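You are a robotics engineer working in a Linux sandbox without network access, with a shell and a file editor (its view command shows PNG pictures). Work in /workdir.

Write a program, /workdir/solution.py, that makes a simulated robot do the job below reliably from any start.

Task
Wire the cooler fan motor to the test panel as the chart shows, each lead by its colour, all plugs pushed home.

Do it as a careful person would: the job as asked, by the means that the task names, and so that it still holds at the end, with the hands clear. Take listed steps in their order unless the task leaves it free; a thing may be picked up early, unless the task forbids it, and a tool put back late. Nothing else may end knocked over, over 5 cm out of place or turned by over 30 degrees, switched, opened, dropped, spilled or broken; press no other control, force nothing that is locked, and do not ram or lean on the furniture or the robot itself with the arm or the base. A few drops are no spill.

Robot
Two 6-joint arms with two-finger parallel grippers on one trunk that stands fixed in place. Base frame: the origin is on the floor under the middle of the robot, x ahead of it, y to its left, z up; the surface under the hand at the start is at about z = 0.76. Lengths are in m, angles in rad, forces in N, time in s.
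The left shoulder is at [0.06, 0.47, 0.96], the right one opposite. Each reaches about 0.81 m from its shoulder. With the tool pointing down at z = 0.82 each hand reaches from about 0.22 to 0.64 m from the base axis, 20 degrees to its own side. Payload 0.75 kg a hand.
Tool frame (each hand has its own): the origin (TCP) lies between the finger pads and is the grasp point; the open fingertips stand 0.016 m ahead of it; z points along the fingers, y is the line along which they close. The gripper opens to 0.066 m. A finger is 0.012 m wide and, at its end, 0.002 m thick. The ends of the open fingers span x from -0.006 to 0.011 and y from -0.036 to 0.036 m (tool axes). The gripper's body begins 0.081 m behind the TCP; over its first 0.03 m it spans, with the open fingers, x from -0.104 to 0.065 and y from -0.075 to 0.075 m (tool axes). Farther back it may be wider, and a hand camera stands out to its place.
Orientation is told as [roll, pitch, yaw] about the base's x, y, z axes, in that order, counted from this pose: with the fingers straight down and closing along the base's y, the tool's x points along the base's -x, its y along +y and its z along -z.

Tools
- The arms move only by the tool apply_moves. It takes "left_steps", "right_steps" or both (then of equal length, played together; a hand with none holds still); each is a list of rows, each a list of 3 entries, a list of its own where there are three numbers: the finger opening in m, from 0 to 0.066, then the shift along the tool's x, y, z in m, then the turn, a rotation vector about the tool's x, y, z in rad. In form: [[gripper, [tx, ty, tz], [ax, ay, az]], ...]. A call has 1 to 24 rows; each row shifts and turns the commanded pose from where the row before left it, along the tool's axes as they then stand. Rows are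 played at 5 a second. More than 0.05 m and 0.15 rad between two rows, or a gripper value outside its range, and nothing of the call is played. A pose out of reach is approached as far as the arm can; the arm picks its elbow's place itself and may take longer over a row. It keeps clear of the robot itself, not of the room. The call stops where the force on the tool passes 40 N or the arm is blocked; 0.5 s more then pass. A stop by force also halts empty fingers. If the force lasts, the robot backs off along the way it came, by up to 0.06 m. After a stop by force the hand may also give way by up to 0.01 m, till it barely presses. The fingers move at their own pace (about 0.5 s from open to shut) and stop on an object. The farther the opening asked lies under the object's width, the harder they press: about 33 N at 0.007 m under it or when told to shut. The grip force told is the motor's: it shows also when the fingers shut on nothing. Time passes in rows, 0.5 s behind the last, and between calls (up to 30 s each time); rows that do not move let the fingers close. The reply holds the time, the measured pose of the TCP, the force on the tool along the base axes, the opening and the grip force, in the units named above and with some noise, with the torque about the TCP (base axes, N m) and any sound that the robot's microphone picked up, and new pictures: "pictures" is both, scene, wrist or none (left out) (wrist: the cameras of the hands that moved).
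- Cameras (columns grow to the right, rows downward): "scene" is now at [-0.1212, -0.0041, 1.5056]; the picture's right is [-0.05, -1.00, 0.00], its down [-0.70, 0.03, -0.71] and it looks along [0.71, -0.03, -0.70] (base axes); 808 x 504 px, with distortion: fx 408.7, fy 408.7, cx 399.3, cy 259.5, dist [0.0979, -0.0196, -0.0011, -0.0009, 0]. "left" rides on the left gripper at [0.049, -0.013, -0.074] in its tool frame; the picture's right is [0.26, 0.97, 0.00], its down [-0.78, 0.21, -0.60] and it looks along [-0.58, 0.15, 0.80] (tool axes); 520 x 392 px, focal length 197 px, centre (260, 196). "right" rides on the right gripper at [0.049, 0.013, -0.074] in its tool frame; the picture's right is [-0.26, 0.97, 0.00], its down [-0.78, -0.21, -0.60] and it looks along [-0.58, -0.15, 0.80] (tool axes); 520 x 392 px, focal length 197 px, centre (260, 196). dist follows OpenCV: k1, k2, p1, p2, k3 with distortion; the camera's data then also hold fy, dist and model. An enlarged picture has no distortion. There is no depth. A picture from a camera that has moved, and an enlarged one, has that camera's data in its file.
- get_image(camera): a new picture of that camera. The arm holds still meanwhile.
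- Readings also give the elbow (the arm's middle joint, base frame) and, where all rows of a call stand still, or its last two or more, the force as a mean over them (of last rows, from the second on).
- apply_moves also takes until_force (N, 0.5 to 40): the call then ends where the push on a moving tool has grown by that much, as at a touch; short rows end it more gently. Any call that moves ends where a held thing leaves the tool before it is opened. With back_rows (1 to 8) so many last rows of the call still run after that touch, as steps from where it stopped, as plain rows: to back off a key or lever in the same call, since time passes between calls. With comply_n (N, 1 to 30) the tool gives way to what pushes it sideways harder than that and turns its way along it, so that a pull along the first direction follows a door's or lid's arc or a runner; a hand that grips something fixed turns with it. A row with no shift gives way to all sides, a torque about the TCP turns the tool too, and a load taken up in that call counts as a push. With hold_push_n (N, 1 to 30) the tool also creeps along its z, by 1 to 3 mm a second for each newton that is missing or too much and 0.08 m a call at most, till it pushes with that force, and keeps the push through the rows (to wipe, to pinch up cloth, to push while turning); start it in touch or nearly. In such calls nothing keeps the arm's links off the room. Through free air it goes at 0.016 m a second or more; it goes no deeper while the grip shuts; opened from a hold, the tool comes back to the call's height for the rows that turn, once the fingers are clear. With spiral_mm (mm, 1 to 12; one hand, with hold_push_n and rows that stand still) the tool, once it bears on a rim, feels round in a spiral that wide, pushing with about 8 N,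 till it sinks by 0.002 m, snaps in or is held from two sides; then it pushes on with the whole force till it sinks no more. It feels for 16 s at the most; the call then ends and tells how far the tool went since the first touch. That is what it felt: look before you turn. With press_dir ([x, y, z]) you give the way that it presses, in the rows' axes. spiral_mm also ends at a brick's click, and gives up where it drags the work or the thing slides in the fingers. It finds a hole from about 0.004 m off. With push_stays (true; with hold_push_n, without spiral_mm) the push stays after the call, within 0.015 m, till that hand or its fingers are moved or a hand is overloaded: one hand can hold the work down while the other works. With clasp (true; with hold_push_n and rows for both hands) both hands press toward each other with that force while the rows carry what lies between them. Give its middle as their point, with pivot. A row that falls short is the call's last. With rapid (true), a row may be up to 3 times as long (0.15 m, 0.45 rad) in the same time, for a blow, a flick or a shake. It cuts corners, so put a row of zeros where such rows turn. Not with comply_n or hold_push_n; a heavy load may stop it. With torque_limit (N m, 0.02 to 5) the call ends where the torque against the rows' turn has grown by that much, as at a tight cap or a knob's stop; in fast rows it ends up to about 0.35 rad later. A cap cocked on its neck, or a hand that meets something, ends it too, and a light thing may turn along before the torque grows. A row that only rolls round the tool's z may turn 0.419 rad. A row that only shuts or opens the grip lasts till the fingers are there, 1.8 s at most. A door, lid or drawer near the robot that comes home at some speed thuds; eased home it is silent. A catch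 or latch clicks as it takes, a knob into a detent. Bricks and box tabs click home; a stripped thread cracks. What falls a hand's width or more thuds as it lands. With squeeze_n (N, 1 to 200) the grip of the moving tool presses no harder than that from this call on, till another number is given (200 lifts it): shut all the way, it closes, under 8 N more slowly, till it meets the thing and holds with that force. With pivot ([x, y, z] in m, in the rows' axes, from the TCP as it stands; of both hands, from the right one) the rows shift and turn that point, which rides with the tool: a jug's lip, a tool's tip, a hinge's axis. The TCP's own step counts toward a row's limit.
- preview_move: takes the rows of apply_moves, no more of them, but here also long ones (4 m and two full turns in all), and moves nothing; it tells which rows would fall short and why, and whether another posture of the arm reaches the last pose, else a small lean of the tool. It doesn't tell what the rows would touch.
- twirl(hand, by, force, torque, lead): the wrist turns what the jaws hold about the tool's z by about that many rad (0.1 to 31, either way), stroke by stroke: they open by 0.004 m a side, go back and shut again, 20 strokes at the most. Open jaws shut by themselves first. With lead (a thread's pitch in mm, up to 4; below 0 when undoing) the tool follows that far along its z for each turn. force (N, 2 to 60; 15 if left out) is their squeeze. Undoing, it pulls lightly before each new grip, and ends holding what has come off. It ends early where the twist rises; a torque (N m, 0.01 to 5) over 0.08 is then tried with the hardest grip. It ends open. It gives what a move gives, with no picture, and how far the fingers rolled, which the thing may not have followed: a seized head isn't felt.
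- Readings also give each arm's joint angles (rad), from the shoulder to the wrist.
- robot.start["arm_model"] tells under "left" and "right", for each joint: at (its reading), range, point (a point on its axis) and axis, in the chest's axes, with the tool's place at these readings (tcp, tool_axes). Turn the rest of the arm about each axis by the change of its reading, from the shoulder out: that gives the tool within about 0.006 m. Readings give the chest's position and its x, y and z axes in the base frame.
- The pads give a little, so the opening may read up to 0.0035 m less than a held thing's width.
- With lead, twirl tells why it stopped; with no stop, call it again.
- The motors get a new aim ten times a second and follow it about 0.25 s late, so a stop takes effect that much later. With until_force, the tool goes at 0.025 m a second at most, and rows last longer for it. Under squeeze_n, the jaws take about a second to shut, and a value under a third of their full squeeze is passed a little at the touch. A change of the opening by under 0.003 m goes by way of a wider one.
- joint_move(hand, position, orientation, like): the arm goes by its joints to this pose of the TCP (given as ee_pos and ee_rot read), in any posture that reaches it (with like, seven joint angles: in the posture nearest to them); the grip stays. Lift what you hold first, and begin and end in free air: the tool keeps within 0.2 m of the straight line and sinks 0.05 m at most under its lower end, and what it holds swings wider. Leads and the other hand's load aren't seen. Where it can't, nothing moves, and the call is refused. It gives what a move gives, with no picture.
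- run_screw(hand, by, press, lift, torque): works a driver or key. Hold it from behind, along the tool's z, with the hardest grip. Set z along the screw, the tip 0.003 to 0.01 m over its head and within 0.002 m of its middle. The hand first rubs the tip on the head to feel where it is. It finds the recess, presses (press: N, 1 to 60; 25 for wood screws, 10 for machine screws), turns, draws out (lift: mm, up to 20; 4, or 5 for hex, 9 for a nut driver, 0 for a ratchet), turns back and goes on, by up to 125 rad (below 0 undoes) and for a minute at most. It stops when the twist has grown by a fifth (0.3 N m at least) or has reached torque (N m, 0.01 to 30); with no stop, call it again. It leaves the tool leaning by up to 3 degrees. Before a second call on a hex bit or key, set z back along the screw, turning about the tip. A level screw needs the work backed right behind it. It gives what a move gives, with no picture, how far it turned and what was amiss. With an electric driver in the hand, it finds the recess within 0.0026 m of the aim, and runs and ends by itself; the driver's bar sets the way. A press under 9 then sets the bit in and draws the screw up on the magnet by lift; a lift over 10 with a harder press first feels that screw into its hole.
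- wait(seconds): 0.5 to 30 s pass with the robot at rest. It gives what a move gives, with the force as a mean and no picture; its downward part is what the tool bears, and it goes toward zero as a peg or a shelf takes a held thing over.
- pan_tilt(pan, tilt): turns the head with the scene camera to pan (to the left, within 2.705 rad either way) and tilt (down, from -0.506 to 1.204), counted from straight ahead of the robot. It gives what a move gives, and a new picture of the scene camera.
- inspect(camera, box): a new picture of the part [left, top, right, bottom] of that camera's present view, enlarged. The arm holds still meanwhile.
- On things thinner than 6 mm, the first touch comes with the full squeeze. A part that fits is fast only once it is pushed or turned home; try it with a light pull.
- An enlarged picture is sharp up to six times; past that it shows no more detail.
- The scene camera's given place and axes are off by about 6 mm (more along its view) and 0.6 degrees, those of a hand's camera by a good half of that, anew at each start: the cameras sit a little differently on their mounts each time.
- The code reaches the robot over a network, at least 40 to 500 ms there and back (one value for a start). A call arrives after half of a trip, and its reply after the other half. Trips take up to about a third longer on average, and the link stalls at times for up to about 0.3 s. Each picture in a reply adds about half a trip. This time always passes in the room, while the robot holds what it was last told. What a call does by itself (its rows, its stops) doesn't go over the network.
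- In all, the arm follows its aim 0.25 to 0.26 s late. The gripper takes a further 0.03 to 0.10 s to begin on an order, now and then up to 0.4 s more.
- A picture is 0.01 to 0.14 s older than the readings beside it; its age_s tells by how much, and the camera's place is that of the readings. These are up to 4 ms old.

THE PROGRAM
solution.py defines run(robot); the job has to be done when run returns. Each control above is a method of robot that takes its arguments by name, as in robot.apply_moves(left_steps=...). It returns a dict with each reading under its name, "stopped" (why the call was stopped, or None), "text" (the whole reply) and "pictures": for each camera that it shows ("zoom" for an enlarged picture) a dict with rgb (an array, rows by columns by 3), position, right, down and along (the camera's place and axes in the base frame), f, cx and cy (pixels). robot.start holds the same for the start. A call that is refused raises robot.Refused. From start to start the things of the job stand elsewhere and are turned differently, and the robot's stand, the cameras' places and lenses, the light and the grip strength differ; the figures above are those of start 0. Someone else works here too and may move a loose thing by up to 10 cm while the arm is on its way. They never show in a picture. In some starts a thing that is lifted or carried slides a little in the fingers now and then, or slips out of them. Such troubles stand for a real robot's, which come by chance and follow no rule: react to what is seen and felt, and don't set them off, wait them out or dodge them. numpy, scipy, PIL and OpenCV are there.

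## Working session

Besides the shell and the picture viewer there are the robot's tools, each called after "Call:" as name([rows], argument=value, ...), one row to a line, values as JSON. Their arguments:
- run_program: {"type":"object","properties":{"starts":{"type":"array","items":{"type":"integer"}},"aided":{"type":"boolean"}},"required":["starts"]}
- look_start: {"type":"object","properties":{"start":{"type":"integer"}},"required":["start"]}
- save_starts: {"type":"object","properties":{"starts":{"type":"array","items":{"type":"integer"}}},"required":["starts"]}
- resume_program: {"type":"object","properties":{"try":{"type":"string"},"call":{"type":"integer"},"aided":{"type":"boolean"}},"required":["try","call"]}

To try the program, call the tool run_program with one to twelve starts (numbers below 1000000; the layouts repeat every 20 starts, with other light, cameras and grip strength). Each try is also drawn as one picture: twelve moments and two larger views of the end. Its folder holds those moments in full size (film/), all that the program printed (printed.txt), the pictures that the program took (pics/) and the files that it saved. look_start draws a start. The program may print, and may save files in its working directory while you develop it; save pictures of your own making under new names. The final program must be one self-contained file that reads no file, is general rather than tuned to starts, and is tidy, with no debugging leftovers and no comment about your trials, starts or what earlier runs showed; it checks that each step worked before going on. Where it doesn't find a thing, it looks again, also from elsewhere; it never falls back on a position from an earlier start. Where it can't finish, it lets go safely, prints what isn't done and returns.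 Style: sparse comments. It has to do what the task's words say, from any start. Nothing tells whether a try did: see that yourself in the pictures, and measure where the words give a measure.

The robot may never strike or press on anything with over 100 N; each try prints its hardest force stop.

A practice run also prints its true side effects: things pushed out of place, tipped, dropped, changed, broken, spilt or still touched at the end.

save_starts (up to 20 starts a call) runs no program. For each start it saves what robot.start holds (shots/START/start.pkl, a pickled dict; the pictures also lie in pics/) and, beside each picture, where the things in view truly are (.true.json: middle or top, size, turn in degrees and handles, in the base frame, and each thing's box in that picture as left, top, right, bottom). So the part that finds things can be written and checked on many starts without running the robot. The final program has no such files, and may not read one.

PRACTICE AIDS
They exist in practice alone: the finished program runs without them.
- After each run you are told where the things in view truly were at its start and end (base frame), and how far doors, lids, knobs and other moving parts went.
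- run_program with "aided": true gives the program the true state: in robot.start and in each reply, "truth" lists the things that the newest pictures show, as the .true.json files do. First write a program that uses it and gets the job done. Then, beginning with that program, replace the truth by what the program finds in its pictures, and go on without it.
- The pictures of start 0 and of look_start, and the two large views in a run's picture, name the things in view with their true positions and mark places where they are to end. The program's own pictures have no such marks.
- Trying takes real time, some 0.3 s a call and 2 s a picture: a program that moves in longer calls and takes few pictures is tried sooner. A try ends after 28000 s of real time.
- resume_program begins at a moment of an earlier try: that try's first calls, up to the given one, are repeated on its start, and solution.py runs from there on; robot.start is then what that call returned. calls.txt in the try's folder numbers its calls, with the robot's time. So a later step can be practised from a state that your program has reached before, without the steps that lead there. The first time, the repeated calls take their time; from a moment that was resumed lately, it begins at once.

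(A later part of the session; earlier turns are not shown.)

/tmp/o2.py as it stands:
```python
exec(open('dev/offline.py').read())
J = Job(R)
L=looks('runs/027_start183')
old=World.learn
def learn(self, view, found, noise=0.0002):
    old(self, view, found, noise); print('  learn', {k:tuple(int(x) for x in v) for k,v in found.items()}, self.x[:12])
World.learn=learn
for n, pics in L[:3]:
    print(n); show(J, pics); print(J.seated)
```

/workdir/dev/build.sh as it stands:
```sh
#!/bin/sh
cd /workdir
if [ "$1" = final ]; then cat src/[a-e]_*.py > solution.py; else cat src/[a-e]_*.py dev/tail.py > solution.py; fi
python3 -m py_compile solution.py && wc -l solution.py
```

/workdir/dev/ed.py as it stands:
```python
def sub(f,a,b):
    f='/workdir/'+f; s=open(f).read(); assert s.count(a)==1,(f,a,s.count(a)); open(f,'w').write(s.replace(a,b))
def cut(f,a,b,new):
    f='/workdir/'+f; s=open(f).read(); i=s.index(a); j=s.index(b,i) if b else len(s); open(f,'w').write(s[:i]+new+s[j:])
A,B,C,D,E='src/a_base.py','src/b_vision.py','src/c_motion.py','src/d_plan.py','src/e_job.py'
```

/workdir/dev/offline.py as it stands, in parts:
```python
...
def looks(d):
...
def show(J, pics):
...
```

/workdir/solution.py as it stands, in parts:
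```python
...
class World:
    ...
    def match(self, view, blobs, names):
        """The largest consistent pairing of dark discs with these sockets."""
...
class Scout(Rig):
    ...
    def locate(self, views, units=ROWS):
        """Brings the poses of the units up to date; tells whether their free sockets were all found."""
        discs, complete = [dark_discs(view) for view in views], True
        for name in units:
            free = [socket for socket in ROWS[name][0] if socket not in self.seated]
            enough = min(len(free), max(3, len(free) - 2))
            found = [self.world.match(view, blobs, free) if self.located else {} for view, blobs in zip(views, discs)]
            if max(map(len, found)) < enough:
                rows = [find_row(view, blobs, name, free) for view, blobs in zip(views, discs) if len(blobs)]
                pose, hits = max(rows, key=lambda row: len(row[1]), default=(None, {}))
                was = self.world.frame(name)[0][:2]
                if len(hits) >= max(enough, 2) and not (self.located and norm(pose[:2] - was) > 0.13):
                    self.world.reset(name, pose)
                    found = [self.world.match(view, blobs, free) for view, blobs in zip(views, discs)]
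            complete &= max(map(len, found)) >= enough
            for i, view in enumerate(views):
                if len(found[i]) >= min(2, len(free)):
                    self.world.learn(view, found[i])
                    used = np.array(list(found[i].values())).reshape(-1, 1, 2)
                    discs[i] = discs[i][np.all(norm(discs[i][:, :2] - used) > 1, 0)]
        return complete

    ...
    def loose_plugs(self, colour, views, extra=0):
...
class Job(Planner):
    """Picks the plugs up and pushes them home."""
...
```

```bash
cd /workdir && cat > /tmp/e3.py <<'E'
from ed import *
sub(D, '''            for i, view in enumerate(views):
                if len(found[i]) >= min(2, len(free)):
                    self.world.learn(view, found[i])
                    used = np.array(list(found[i].values())).reshape(-1, 1, 2)
''', '''            # The fullest view goes first, as it tells which sockets the others show.
            for i in np.argsort([-len(pairs) for pairs in found], kind='stable'):
                pairs = found[i] and self.world.match(views[i], discs[i], free)
                if len(pairs) >= min(2, len(free)):
                    self.world.learn(views[i], pairs)
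                    used = np.array(list(pairs.values())).reshape(-1, 1, 2)
''')
E
PYTHONPATH=dev python3 /tmp/e3.py && python3 /tmp/o2.py | tail -7 && cat > dev/drift.py <<'E'
import os; os.environ['OMP_NUM_THREADS']='1'; os.environ['OPENBLAS_NUM_THREADS']='1'
exec(open('/workdir/dev/offline.py').read())
cv2.setNumThreads(1)
from multiprocessing import Pool
def one(d):
    J = Job(R); worst = 0; note = ''
    for n, pics in looks(d):
        show(J, pics); worst = max(worst, np.abs(J.world.x[:6]).max())
        if d.endswith('183') and n in (422, 469, 478):
            note += f' {n}:' + str([(p.centre[:2], round(p.score, 2)) for p in J.loose_plugs('red', J.views, 6)])
    return f'{d[-3:]} {worst:.3f} {len(J.seated)}' + note
with Pool(2) as P: print('; '.join(P.map(one, sorted(glob.glob('runs/027_start*')), 1)))
E
python3 dev/drift.py; sh dev/build.sh final; python3 dev/unused.py solution.py; awk 'length>120' solution.py
```

```text
65
  learn {'2.5 uF': (431, 295), '4 uF': (372, 295), 'N': (314, 295), 'OUT': (489, 296), 'IN': (547, 296), 'L': (606, 296)} [ 0.001  0.    -0.003 -0.001  0.002  0.     0.347 -0.041 -0.003  0.37   0.194  0.044]
  learn {'2.5 uF': (64, 295), 'L': (239, 296), 'IN': (181, 296), 'OUT': (122, 296), '4 uF': (7, 295)} [ 0.001  0.    -0.003 -0.002  0.001  0.001  0.348 -0.041 -0.001  0.37   0.194  0.046]
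  learn {'N': (679, 295), '2.5 uF': (796, 295), '4 uF': (737, 295)} [ 0.001  0.    -0.003 -0.002  0.001  0.001  0.348 -0.041 -0.001  0.37   0.194  0.046]
  learn {'RUN': (83, 272), 'START': (138, 270), 'COM': (193, 268)} [ 0.001  0.    -0.003 -0.002  0.001  0.001  0.348 -0.041 -0.002  0.37   0.194  0.045]
  learn {'START': (503, 270), 'COM': (558, 268), 'RUN': (448, 272)} [ 0.001  0.    -0.003 -0.002  0.001  0.001  0.348 -0.041 -0.001  0.37   0.194  0.046]
set()
176 0.009 5; 177 0.008 8; 178 0.003 8; 179 0.004 8; 180 0.010 8; 181 0.002 7; 182 0.002 5; 183 0.003 7 422:[(array([ 0.241, -0.236]), np.float64(0.96)), (array([ 0.276, -0.264]), np.float64(0.94))] 469:[(array([ 0.324, -0.046]), np.float64(0.67))] 478:[(array([ 0.324, -0.046]), np.float64(0.69))]; 189 0.008 5; 190 0.009 5; 194 0.005 5; 202 0.020 5
1814 solution.py
unused global _
lines 1815 over 120: 0 max 120 comments 15
```

```bash
cd /workdir && cp -r src src_028 && cp solution.py src_028/final_028.txt && md5sum solution.py
```

```text
90172ade8de0da39e4653847a40df1fb  solution.py
```

Call:
run_program(starts=[203,223,243,204,205,206,207,208,209,210,211,212])

```text
start 203: the program ran to its end; ended at 832 s after 597 calls; force stops 0; side effects: none; picture: runs/028_start203/film.png
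truly, at the start (base frame, m): red test lead middle [0.197, -0.325, 0.762]; red banana plug middle [0.238, -0.237, 0.766], turned -42.0 degrees; red banana plug middle [0.272, -0.264, 0.766], turned -39.0 degrees; yellow test lead middle [0.282, 0.377, 0.762]; yellow banana plug middle [0.283, 0.239, 0.766], turned 2.0 degrees; yellow banana plug middle [0.327, 0.241, 0.766], turned 9.0 degrees; blue test lead middle [0.334, 0.434, 0.762]; blue banana plug middle [0.319, 0.313, 0.766], turned 43.0 degrees; blue banana plug middle [0.363, 0.316, 0.766], turned 3.0 degrees; black test lead middle [0.35, -0.357, 0.763]; black banana plug middle [0.371, -0.252, 0.766], turned -24.0 degrees; black banana plug middle [0.411, -0.27, 0.766], turned -24.0 degrees; wiring chart middle [0.41, -0.042, 0.926], turned -100.0 degrees; fan test panel middle [0.39, -0.038, 0.797], turned -100.0 degrees; cooler fan motor middle [0.428, 0.194, 0.843], turned -87.0 degrees; binding thread reel middle [0.505, -0.38, 0.785], turned 90.0 degrees
truly, at the end (base frame, m): red test lead middle [0.249, -0.111, 0.784]; red banana plug middle [0.334, -0.141, 0.802], turned -93.0 degrees; red banana plug middle [0.337, -0.099, 0.802], turned -80.0 degrees; yellow test lead middle [0.256, 0.088, 0.788]; yellow banana plug middle [0.37, 0.231, 0.802], turned 119.0 degrees; yellow banana plug middle [0.341, -0.057, 0.802], turned 85.0 degrees; blue test lead middle [0.251, 0.097, 0.783]; blue banana plug middle [0.344, -0.015, 0.802], turned 92.0 degrees; blue banana plug middle [0.372, 0.192, 0.802], turned 96.0 degrees; black test lead middle [0.261, 0.114, 0.783]; black banana plug middle [0.373, 0.152, 0.802], turned 86.0 degrees; black banana plug middle [0.35, 0.069, 0.802], turned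 85.0 degrees; oil can middle [0.5, -0.51, 0.853], turned 90.0 degrees; binding thread reel middle [0.505, -0.38, 0.785], turned 90.0 degrees; cooler fan motor middle [0.449, 0.195, 0.843], turned -88.0 degrees; blue lead wire middle [0.571, -0.47, 0.761]

start 223: the program ran to its end; ended at 1049 s after 671 calls; force stops 0; side effects: none; picture: runs/028_start223/film.png
truly, at the start (base frame, m): red test lead middle [0.197, -0.325, 0.762]; red banana plug middle [0.238, -0.237, 0.766], turned -42.0 degrees; red banana plug middle [0.272, -0.264, 0.766], turned -39.0 degrees; yellow test lead middle [0.282, 0.377, 0.762]; yellow banana plug middle [0.283, 0.239, 0.766], turned 2.0 degrees; yellow banana plug middle [0.327, 0.241, 0.766], turned 9.0 degrees; blue test lead middle [0.334, 0.434, 0.762]; blue banana plug middle [0.319, 0.313, 0.766], turned 43.0 degrees; blue banana plug middle [0.363, 0.316, 0.766], turned 3.0 degrees; black test lead middle [0.35, -0.357, 0.763]; black banana plug middle [0.371, -0.252, 0.766], turned -24.0 degrees; black banana plug middle [0.411, -0.27, 0.766], turned -24.0 degrees; wiring chart middle [0.41, -0.042, 0.926], turned -100.0 degrees; fan test panel middle [0.39, -0.038, 0.797], turned -100.0 degrees; cooler fan motor middle [0.428, 0.194, 0.843], turned -87.0 degrees; green motor cover middle [0.575, 0.125, 0.778], turned 90.0 degrees
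truly, at the end (base frame, m): red test lead middle [0.243, -0.115, 0.787]; red banana plug middle [0.331, -0.14, 0.802], turned -94.0 degrees; red banana plug middle [0.334, -0.099, 0.802], turned 102.0 degrees; yellow test lead middle [0.253, 0.088, 0.789]; yellow banana plug middle [0.369, 0.231, 0.802], turned 172.0 degrees; yellow banana plug middle [0.337, -0.056, 0.802], turned 86.0 degrees; blue test lead middle [0.25, 0.102, 0.786]; blue banana plug middle [0.34, -0.015, 0.802], turned -95.0 degrees; blue banana plug middle [0.371, 0.191, 0.802], turned 114.0 degrees; black test lead middle [0.26, 0.122, 0.783]; black banana plug middle [0.374, 0.151, 0.802], turned 41.0 degrees; black banana plug middle [0.346, 0.069, 0.802], turned 85.0 degrees; oil can middle [0.5, -0.51, 0.853], turned 90.0 degrees; binding thread reel middle [0.505, -0.38, 0.785], turned 90.0 degrees; cooler fan motor middle [0.449, 0.194, 0.843], turned -87.0 degrees; blue lead wire middle [0.571, -0.47, 0.761]
the plug cannot be brought to OUT as it is held
the fingers did not close on the yellow plug alone

start 243: the program ran to its end; ended at 814 s after 530 calls; force stops 0; side effects: none; picture: runs/028_start243/film.png
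truly, at the start (base frame, m): red test lead middle [0.197, -0.325, 0.762]; red banana plug middle [0.238, -0.237, 0.766], turned -42.0 degrees; red banana plug middle [0.272, -0.264, 0.766], turned -39.0 degrees; yellow test lead middle [0.283, 0.377, 0.762]; yellow banana plug middle [0.283, 0.239, 0.766], turned 2.0 degrees; yellow banana plug middle [0.327, 0.241, 0.766], turned 9.0 degrees; blue test lead middle [0.334, 0.434, 0.762]; blue banana plug middle [0.319, 0.313, 0.766], turned 42.0 degrees; blue banana plug middle [0.363, 0.316, 0.766], turned 3.0 degrees; black test lead middle [0.35, -0.357, 0.763]; black banana plug middle [0.371, -0.252, 0.766], turned -24.0 degrees; black banana plug middle [0.411, -0.27, 0.766], turned -24.0 degrees; wiring chart middle [0.41, -0.042, 0.926], turned -100.0 degrees; cooler fan motor middle [0.428, 0.194, 0.843], turned -87.0 degrees; fan test panel middle [0.39, -0.038, 0.797], turned -100.0 degrees; green motor cover middle [0.575, 0.125, 0.778], turned 90.0 degrees
truly, at the end (base frame, m): red test lead middle [0.245, -0.11, 0.784]; red banana plug middle [0.331, -0.141, 0.802], turned -94.0 degrees; red banana plug middle [0.333, -0.099, 0.802], turned 121.0 degrees; yellow test lead middle [0.254, 0.09, 0.788]; yellow banana plug middle [0.37, 0.233, 0.802], turned 139.0 degrees; yellow banana plug middle [0.337, -0.057, 0.802], turned 85.0 degrees; blue test lead middle [0.25, 0.1, 0.783]; blue banana plug middle [0.34, -0.015, 0.802], turned -111.0 degrees; blue banana plug middle [0.372, 0.193, 0.802], turned -136.0 degrees; black test lead middle [0.26, 0.116, 0.784]; black banana plug middle [0.374, 0.153, 0.802], turned 78.0 degrees; black banana plug middle [0.347, 0.068, 0.802], turned 85.0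 degrees; oil can middle [0.5, -0.51, 0.853], turned 90.0 degrees; binding thread reel middle [0.505, -0.38, 0.785], turned 90.0 degrees; cooler fan motor middle [0.449, 0.196, 0.843], turned -88.0 degrees; blue lead wire middle [0.571, -0.47, 0.761]

start 204: the program ran to its end; ended at 607 s after 401 calls; force stops 0; side effects: none; picture: runs/028_start204/film.png
truly, at the start (base frame, m): red test lead middle [0.422, -0.425, 0.763]; red banana plug middle [0.396, -0.332, 0.766], turned 1.0 degrees; red banana plug middle [0.44, -0.33, 0.766], turned 1.0 degrees; yellow test lead middle [0.501, 0.351, 0.762]; yellow banana plug middle [0.414, 0.238, 0.766], turned -28.0 degrees; yellow banana plug middle [0.453, 0.217, 0.766], turned -29.0 degrees; blue test lead middle [0.384, 0.242, 0.765]; blue banana plug middle [0.406, 0.123, 0.766], turned 21.0 degrees; blue banana plug middle [0.446, 0.141, 0.766], turned 21.0 degrees; black test lead middle [0.608, -0.461, 0.763]; black banana plug middle [0.559, -0.369, 0.766], turned 21.0 degrees; black banana plug middle [0.6, -0.353, 0.766], turned 21.0 degrees; cooler fan motor middle [0.569, 0.1, 0.843], turned -94.0 degrees; wiring chart middle [0.574, -0.14, 0.926], turned -96.0 degrees; fan test panel middle [0.554, -0.138, 0.797], turned -96.0 degrees; green motor cover middle [0.725, 0.025, 0.778], turned 90.0 degrees
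truly, at the end (base frame, m): red test lead middle [0.379, -0.203, 0.786]; red banana plug middle [0.473, -0.192, 0.802], turned -93.0 degrees; red banana plug middle [0.469, -0.234, 0.802], turned -37.0 degrees; yellow test lead middle [0.372, 0.008, 0.774]; yellow banana plug middle [0.477, -0.15, 0.802], turned -97.0 degrees; yellow banana plug middle [0.493, 0.145, 0.802], turned 115.0 degrees; blue test lead middle [0.383, 0.017, 0.788]; blue banana plug middle [0.481, -0.108, 0.802], turned -96.0 degrees; blue banana plug middle [0.491, 0.105, 0.802], turned -104.0 degrees; black test lead middle [0.389, 0.029, 0.787]; black banana plug middle [0.489, 0.065, 0.802], turned 119.0 degrees; black banana plug middle [0.491, -0.025, 0.802], turned 83.0 degrees

start 205: the program ran to its end; ended at 652 s after 365 calls; force stops 0; side effects: none; picture: runs/028_start205/film.png
truly, at the start (base frame, m): red test lead middle [0.354, -0.327, 0.763]; red banana plug middle [0.348, -0.23, 0.766], turned -11.0 degrees; red banana plug middle [0.392, -0.238, 0.766], turned -11.0 degrees; yellow test lead middle [0.463, 0.398, 0.766]; yellow banana plug middle [0.362, 0.301, 0.766], turned -36.0 degrees; yellow banana plug middle [0.397, 0.275, 0.766], turned -37.0 degrees; blue test lead middle [0.401, 0.462, 0.762]; blue banana plug middle [0.451, 0.352, 0.766], turned 35.0 degrees; blue banana plug middle [0.487, 0.377, 0.766], turned 32.0 degrees; black test lead middle [0.418, -0.41, 0.763]; black banana plug middle [0.447, -0.308, 0.766], turned -29.0 degrees; black banana plug middle [0.486, -0.328, 0.766], turned -29.0 degrees; wiring chart middle [0.525, -0.044, 0.926], turned -80.0 degrees; cooler fan motor middle [0.512, 0.187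, 0.843], turned -83.0 degrees; fan test panel middle [0.505, -0.048, 0.797], turned -80.0 degrees; green motor cover middle [0.675, 0.125, 0.778], turned 90.0 degrees
truly, at the end (base frame, m): red test lead middle [0.356, -0.162, 0.785]; red banana plug middle [0.443, -0.123, 0.802], turned -4.0 degrees; red banana plug middle [0.451, -0.165, 0.801], turned -68.0 degrees; yellow test lead middle [0.32, 0.059, 0.774]; yellow banana plug middle [0.436, -0.082, 0.802], turned 125.0 degrees; yellow banana plug middle [0.431, 0.217, 0.802], turned 122.0 degrees; blue test lead middle [0.329, 0.062, 0.777]; blue banana plug middle [0.428, -0.041, 0.802], turned -101.0 degrees; blue banana plug middle [0.436, 0.177, 0.802], turned 126.0 degrees; black test lead middle [0.329, 0.089, 0.781]; black banana plug middle [0.441, 0.138, 0.802], turned 163.0 degrees; black banana plug middle [0.412, 0.042, 0.802], turned 99.0 degrees; oil can middle [0.6, -0.51, 0.853], turned 90.0 degrees; binding thread reel middle [0.605, -0.38, 0.785], turned 90.0 degrees

start 206: the program ran to its end; ended at 552 s after 399 calls; force stops 0; side effects: none; picture: runs/028_start206/film.png
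truly, at the start (base frame, m): red test lead middle [0.331, -0.378, 0.763]; red banana plug middle [0.307, -0.284, 0.766], turned -1.0 degrees; red banana plug middle [0.351, -0.283, 0.766], turned -1.0 degrees; yellow test lead middle [0.411, 0.431, 0.762]; yellow banana plug middle [0.313, 0.33, 0.766], turned -36.0 degrees; yellow banana plug middle [0.349, 0.304, 0.766], turned -31.0 degrees; blue test lead middle [0.478, 0.459, 0.764]; blue banana plug middle [0.46, 0.34, 0.766], turned -6.0 degrees; blue banana plug middle [0.495, 0.339, 0.766], turned 1.0 degrees; black test lead middle [0.497, -0.343, 0.763]; black banana plug middle [0.471, -0.24, 0.766], turned 1.0 degrees; black banana plug middle [0.515, -0.238, 0.766], turned 1.0 degrees; wiring chart middle [0.483, -0.035, 0.926], turned -86.0 degrees; cooler fan motor middle [0.465, 0.185, 0.843], turned -90.0 degrees; fan test panel middle [0.463, -0.036, 0.797], turned -86.0 degrees; green motor cover middle [0.625, 0.125, 0.778], turned 90.0 degrees
truly, at the end (base frame, m): red test lead middle [0.303, -0.133, 0.785]; red banana plug middle [0.394, -0.105, 0.802], turned 67.0 degrees; red banana plug middle [0.397, -0.147, 0.801], turned 35.0 degrees; yellow test lead middle [0.275, 0.081, 0.78]; yellow banana plug middle [0.39, -0.062, 0.802], turned -75.0 degrees; yellow banana plug middle [0.388, 0.225, 0.802], turned 142.0 degrees; blue test lead middle [0.283, 0.081, 0.778]; blue banana plug middle [0.387, -0.021, 0.802], turned 133.0 degrees; blue banana plug middle [0.388, 0.185, 0.802], turned 140.0 degrees; black test lead middle [0.284, 0.102, 0.782]; black banana plug middle [0.388, 0.145, 0.802], turned -79.0 degrees; black banana plug middle [0.381, 0.063, 0.802], turned 94.0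 degrees; oil can middle [0.55, -0.51, 0.853], turned 90.0 degrees; binding thread reel middle [0.555, -0.38, 0.785], turned 90.0 degrees; cooler fan motor middle [0.465, 0.185, 0.843], turned -90.0 degrees
truly, parts that move: grey motor shaft turns from 0 (shut) to 360 (open) degrees: 0.1 at the start, 0.1 to 0.1 on the way, 0.1 at the end

start 207: the program ran to its end; ended at 707 s after 484 calls; force stops 0; side effects: none; picture: runs/028_start207/film.png
truly, at the start (base frame, m): red test lead middle [0.385, -0.371, 0.763]; red banana plug middle [0.366, -0.276, 0.766], turned -4.0 degrees; red banana plug middle [0.41, -0.277, 0.766], turned -4.0 degrees; yellow test lead middle [0.417, 0.366, 0.762]; yellow banana plug middle [0.354, 0.239, 0.766], turned -19.0 degrees; yellow banana plug middle [0.396, 0.226, 0.766], turned -19.0 degrees; blue test lead middle [0.537, 0.437, 0.762]; blue banana plug middle [0.473, 0.333, 0.766], turned -22.0 degrees; blue banana plug middle [0.514, 0.317, 0.766], turned -22.0 degrees; black test lead middle [0.562, -0.366, 0.763]; black banana plug middle [0.578, -0.261, 0.766], turned -22.0 degrees; black banana plug middle [0.619, -0.276, 0.766], turned -22.0 degrees; wiring chart middle [0.503, -0.039, 0.926], turned -78.0 degrees; fan test panel middle [0.484, -0.043, 0.797], turned -78.0 degrees; cooler fan motor middle [0.502, 0.198, 0.843], turned -98.0 degrees; binding thread reel middle [0.605, -0.38, 0.785], turned 90.0 degrees
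truly, at the end (base frame, m): red test lead middle [0.337, -0.16, 0.786]; red banana plug middle [0.423, -0.12, 0.802], turned -76.0 degrees; red banana plug middle [0.432, -0.161, 0.802], turned -74.0 degrees; yellow test lead middle [0.343, 0.086, 0.782]; yellow banana plug middle [0.431, 0.248, 0.802], turned 118.0 degrees; yellow banana plug middle [0.414, -0.078, 0.802], turned -81.0 degrees; blue test lead middle [0.323, 0.089, 0.778]; blue banana plug middle [0.407, -0.037, 0.802], turned -83.0 degrees; blue banana plug middle [0.426, 0.208, 0.802], turned -99.0 degrees; black test lead middle [0.309, 0.115, 0.788]; black banana plug middle [0.39, 0.045, 0.802], turned 107.0 degrees; black banana plug middle [0.419, 0.169, 0.802], turned -97.0 degrees; oil can middle [0.6, -0.51, 0.853], turned 90.0 degrees; cooler fan motor middle [0.502, 0.198, 0.843], turned -98.0 degrees
another lead lies across the black plug
the plug cannot be brought to COM as it is held

start 208: the program ran to its end; ended at 583 s after 391 calls; force stops 0; side effects: none; picture: runs/028_start208/film.png
truly, at the start (base frame, m): red test lead middle [0.4, -0.41, 0.763]; red banana plug middle [0.335, -0.338, 0.766], turned 28.0 degrees; red banana plug middle [0.373, -0.316, 0.766], turned 28.0 degrees; yellow test lead middle [0.397, 0.283, 0.762]; yellow banana plug middle [0.349, 0.15, 0.766], turned -12.0 degrees; yellow banana plug middle [0.392, 0.142, 0.766], turned -12.0 degrees; blue test lead middle [0.459, 0.415, 0.762]; blue banana plug middle [0.462, 0.294, 0.766], turned 11.0 degrees; blue banana plug middle [0.505, 0.303, 0.766], turned 11.0 degrees; black test lead middle [0.619, -0.447, 0.763]; black banana plug middle [0.546, -0.369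, 0.766], turned 29.0 degrees; black banana plug middle [0.584, -0.347, 0.766], turned 29.0 degrees; wiring chart middle [0.553, -0.096, 0.926], turned -89.0 degrees; fan test panel middle [0.534, -0.096, 0.797], turned -89.0 degrees; binding thread reel middle [0.605, -0.43, 0.785], turned 90.0 degrees; cooler fan motor middle [0.525, 0.148, 0.843], turned -95.0 degrees
truly, at the end (base frame, m): red test lead middle [0.368, -0.185, 0.785]; red banana plug middle [0.461, -0.161, 0.802], turned -84.0 degrees; red banana plug middle [0.461, -0.203, 0.802], turned -82.0 degrees; yellow test lead middle [0.352, 0.048, 0.795]; yellow banana plug middle [0.46, -0.119, 0.802], turned -85.0 degrees; yellow banana plug middle [0.451, 0.194, 0.802], turned 96.0 degrees; blue test lead middle [0.365, 0.053, 0.792]; blue banana plug middle [0.458, -0.077, 0.802], turned 71.0 degrees; blue banana plug middle [0.448, 0.154, 0.802], turned -95.0 degrees; black test lead middle [0.351, 0.055, 0.787]; black banana plug middle [0.445, 0.115, 0.802], turned -94.0 degrees; black banana plug middle [0.456, 0.007, 0.802], turned 92.0 degrees; oil can middle [0.6, -0.561, 0.853], turned 90.0 degrees; binding thread reel middle [0.605, -0.43, 0.785], turned 90.0 degrees

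start 209: the program ran to its end; ended at 688 s after 510 calls; force stops 0; side effects: none; picture: runs/028_start209/film.png
truly, at the start (base frame, m): red test lead middle [0.298, -0.473, 0.763]; red banana plug middle [0.25, -0.389, 0.766], turned 15.0 degrees; red banana plug middle [0.292, -0.376, 0.766], turned 15.0 degrees; yellow test lead middle [0.295, 0.193, 0.762]; yellow banana plug middle [0.258, 0.057, 0.766], turned -7.0 degrees; yellow banana plug middle [0.302, 0.052, 0.766], turned -7.0 degrees; blue test lead middle [0.42, 0.378, 0.762]; blue banana plug middle [0.389, 0.261, 0.766], turned -6.0 degrees; blue banana plug middle [0.432, 0.257, 0.766], turned -6.0 degrees; black test lead middle [0.389, -0.45, 0.763]; black banana plug middle [0.415, -0.347, 0.766], turned -27.0 degrees; black banana plug middle [0.455, -0.367, 0.766], turned -27.0 degrees; cooler fan motor middle [0.406, 0.088, 0.843], turned -102.0 degrees; wiring chart middle [0.41, -0.147, 0.926], turned -85.0 degrees; fan test panel middle [0.39, -0.148, 0.797], turned -85.0 degrees; green motor cover middle [0.575, 0.025, 0.778], turned 90.0 degrees
truly, at the end (base frame, m): red test lead middle [0.261, -0.238, 0.785]; red banana plug middle [0.351, -0.209, 0.802], turned -82.0 degrees; red banana plug middle [0.355, -0.251, 0.802], turned -82.0 degrees; yellow test lead middle [0.274, -0.01, 0.782]; yellow banana plug middle [0.372, 0.137, 0.802], turned 100.0 degrees; yellow banana plug middle [0.348, -0.167, 0.802], turned -97.0 degrees; blue test lead middle [0.256, 0.003, 0.789]; blue banana plug middle [0.346, -0.125, 0.802], turned -86.0 degrees; blue banana plug middle [0.364, 0.098, 0.802], turned 90.0 degrees; black test lead middle [0.248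, 0.013, 0.786]; black banana plug middle [0.356, 0.058, 0.802], turned -94.0 degrees; black banana plug middle [0.34, -0.042, 0.802], turned 73.0 degrees; binding thread reel middle [0.505, -0.48, 0.785], turned 90.0 degrees; oil can middle [0.5, -0.61, 0.853], turned 90.0 degrees; wiring chart middle [0.438, -0.141, 0.926], turned -86.0 degrees; fan test panel middle [0.422, -0.141, 0.797], turned -86.0 degrees
truly, parts that move: grey motor shaft turns from 0 (shut) to 360 (open) degrees: 0.1 at the start, 0.1 to 0.1 on the way, 0.1 at the end

start 210: the program ran to its end; ended at 880 s after 496 calls; force stops 0; side effects: none; picture: runs/028_start210/film.png
truly, at the start (base frame, m): red test lead middle [0.319, -0.45, 0.763]; red banana plug middle [0.285, -0.358, 0.766], turned 6.0 degrees; red banana plug middle [0.328, -0.353, 0.766], turned 6.0 degrees; yellow test lead middle [0.292, 0.259, 0.762]; yellow banana plug middle [0.223, 0.136, 0.766], turned -21.0 degrees; yellow banana plug middle [0.265, 0.12, 0.766], turned -21.0 degrees; blue test lead middle [0.471, 0.415, 0.762]; blue banana plug middle [0.403, 0.32, 0.766], turned -35.0 degrees; blue banana plug middle [0.439, 0.295, 0.766], turned -35.0 degrees; black test lead middle [0.456, -0.461, 0.763]; black banana plug middle [0.458, -0.357, 0.766], turned -9.0 degrees; black banana plug middle [0.501, -0.363, 0.766], turned -8.0 degrees; wiring chart middle [0.426, -0.11, 0.926], turned -86.0 degrees; fan test panel middle [0.407, -0.112, 0.797], turned -86.0 degrees; cooler fan motor middle [0.401, 0.117, 0.843], turned -95.0 degrees; binding thread reel middle [0.505, -0.43, 0.785], turned 90.0 degrees
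truly, at the end (base frame, m): red test lead middle [0.258, -0.194, 0.785]; red banana plug middle [0.35, -0.172, 0.802], turned -87.0 degrees; red banana plug middle [0.351, -0.214, 0.802], turned 12.0 degrees; yellow test lead middle [0.249, 0.037, 0.794]; yellow banana plug middle [0.35, -0.13, 0.802], turned -84.0 degrees; yellow banana plug middle [0.362, 0.161, 0.802], turned 92.0 degrees; blue test lead middle [0.256, 0.034, 0.795]; blue banana plug middle [0.35, -0.088, 0.802], turned -90.0 degrees; blue banana plug middle [0.358, 0.122, 0.802], turned 97.0 degrees; black test lead middle [0.25, 0.04, 0.788]; black banana plug middle [0.353, 0.082, 0.802], turned -94.0 degrees; black banana plug middle [0.35, -0.004, 0.802], turned 89.0 degrees; oil can middle [0.5, -0.56, 0.853], turned 90.0 degrees; binding thread reel middle [0.503, -0.43, 0.785], turned 93.0 degrees; wiring chart middle [0.443, -0.108, 0.926], turned -90.0 degrees; blue lead wire middle [0.571, -0.52, 0.761]
truly, parts that move: grey motor shaft turns from 0 (shut) to 360 (open) degrees: 0.1 at the start, 0.1 to 0.1 on the way, 0.1 at the end

start 211: the program ran to its end; ended at 547 s after 370 calls; force stops 0; side effects: none; picture: runs/028_start211/film.png
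truly, at the start (base frame, m): red test lead middle [0.333, -0.4, 0.763]; red banana plug middle [0.279, -0.319, 0.766], turned 19.0 degrees; red banana plug middle [0.32, -0.304, 0.766], turned 19.0 degrees; yellow test lead middle [0.298, 0.283, 0.762]; yellow banana plug middle [0.273, 0.144, 0.766], turned -2.0 degrees; yellow banana plug middle [0.317, 0.143, 0.766], turned -2.0 degrees; blue test lead middle [0.451, 0.412, 0.762]; blue banana plug middle [0.387, 0.308, 0.766], turned -22.0 degrees; blue banana plug middle [0.428, 0.292, 0.766], turned -22.0 degrees; black test lead middle [0.556, -0.427, 0.763]; black banana plug middle [0.487, -0.347, 0.766], turned 27.0 degrees; black banana plug middle [0.525, -0.326, 0.766], turned 27.0 degrees; cooler fan motor middle [0.442, 0.109, 0.843], turned -86.0 degrees; wiring chart middle [0.497, -0.129, 0.926], turned -89.0 degrees; fan test panel middle [0.478, -0.13, 0.797], turned -89.0 degrees; green motor cover middle [0.625, 0.075, 0.778], turned 90.0 degrees
truly, at the end (base frame, m): red test lead middle [0.312, -0.217, 0.784]; red banana plug middle [0.404, -0.194, 0.802], turned -84.0 degrees; red banana plug middle [0.405, -0.236, 0.802], turned -81.0 degrees; yellow test lead middle [0.297, -0.01, 0.78]; yellow banana plug middle [0.369, 0.144, 0.802], turned 102.0 degrees; yellow banana plug middle [0.404, -0.152, 0.802], turned -96.0 degrees; blue test lead middle [0.283, -0.012, 0.778]; blue banana plug middle [0.402, -0.11, 0.802], turned -117.0 degrees; blue banana plug middle [0.372, 0.104, 0.802], turned 118.0 degrees; black test lead middle [0.289, 0.005, 0.781]; black banana plug middle [0.373, 0.064, 0.802], turned 81.0 degrees; black banana plug middle [0.401, -0.026, 0.802], turned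 81.0 degrees; oil can middle [0.55, -0.56, 0.853], turned 90.0 degrees; binding thread reel middle [0.555, -0.43, 0.785], turned 90.0 degrees; wiring chart middle [0.497, -0.129, 0.926], turned -89.0 degrees

start 212: the program ran to its end; ended at 644 s after 411 calls; force stops 0; side effects: none; picture: runs/028_start212/film.png
truly, at the start (base frame, m): red test lead middle [0.364, -0.352, 0.763]; red banana plug middle [0.32, -0.265, 0.766], turned 12.0 degrees; red banana plug middle [0.363, -0.255, 0.766], turned 12.0 degrees; yellow test lead middle [0.341, 0.46, 0.762]; yellow banana plug middle [0.376, 0.323, 0.766], turned 23.0 degrees; yellow banana plug middle [0.416, 0.34, 0.766], turned 23.0 degrees; blue test lead middle [0.53, 0.47, 0.762]; blue banana plug middle [0.497, 0.353, 0.766], turned -6.0 degrees; blue banana plug middle [0.541, 0.349, 0.766], turned -6.0 degrees; black test lead middle [0.493, -0.353, 0.763]; black banana plug middle [0.527, -0.253, 0.766], turned -32.0 degrees; black banana plug middle [0.565, -0.275, 0.766], turned -32.0 degrees; cooler fan motor middle [0.508, 0.198, 0.843], turned -89.0 degrees; wiring chart middle [0.532, -0.057, 0.926], turned -95.0 degrees; fan test panel middle [0.513, -0.055, 0.797], turned -95.0 degrees; green motor cover middle [0.675, 0.125, 0.778], turned 90.0 degrees
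truly, at the end (base frame, m): red test lead middle [0.338, -0.122, 0.786]; red banana plug middle [0.433, -0.111, 0.802], turned -52.0 degrees; red banana plug middle [0.428, -0.152, 0.802], turned 65.0 degrees; yellow test lead middle [0.321, 0.089, 0.783]; yellow banana plug middle [0.436, -0.069, 0.802], turned -95.0 degrees; yellow banana plug middle [0.429, 0.235, 0.802], turned 126.0 degrees; blue test lead middle [0.331, 0.092, 0.79]; blue banana plug middle [0.439, -0.027, 0.802], turned -96.0 degrees; blue banana plug middle [0.43, 0.195, 0.802], turned -116.0 degrees; black test lead middle [0.341, 0.102, 0.782]; black banana plug middle [0.432, 0.155, 0.802], turned -89.0 degrees; black banana plug middle [0.448, 0.056, 0.802], turned 84.0 degrees; oil can middle [0.6, -0.51, 0.853], turned 90.0 degrees; cooler fan motor middle [0.508, 0.198, 0.843], turned -89.0 degrees; binding thread reel middle [0.605, -0.38, 0.785], turned 90.0 degrees
truly, parts that move: grey motor shaft turns from 0 (shut) to 360 (open) degrees: 0.1 at the start, 0.1 to 0.1 on the way, 0.1 at the end
```

```bash
cd /workdir && md5sum solution.py && cat dev/end2.py && python3 dev/end2.py 028; for d in runs/028_*; do echo "$d: $(cat $d/printed.txt | tr '\n' '|')"; done
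```

```text
90172ade8de0da39e4653847a40df1fb  solution.py
import sys, glob, cv2, numpy as np
ims = []
for d in sorted(glob.glob('runs/%s_*' % sys.argv[1])):
    z = sorted(glob.glob(d + '/pics/*_zoom.png'), key=lambda f: int(f.split('/')[-1].split('_')[0]))
    im = cv2.imread(z[-3]); im = cv2.resize(im, (640, 400), interpolation=cv2.INTER_AREA)
    cv2.putText(im, d.split('start')[1], (4, 22), 0, 0.7, (0, 255, 0), 2); ims.append(im)
while len(ims) % 3: ims.append(0 * ims[0])
cv2.imwrite('pics/ends_%s.png' % sys.argv[1], np.vstack([np.hstack(ims[i:i + 3]) for i in range(0, len(ims), 3)]))
runs/028_start203: 
runs/028_start204: 
runs/028_start205: 
runs/028_start206: 
runs/028_start207: another lead lies across the black plug|the plug cannot be brought to COM as it is held|
runs/028_start208: 
runs/028_start209: 
runs/028_start210: 
runs/028_start211: 
runs/028_start212: 
runs/028_start223: the plug cannot be brought to OUT as it is held|the fingers did not close on the yellow plug alone|
runs/028_start243: 
```

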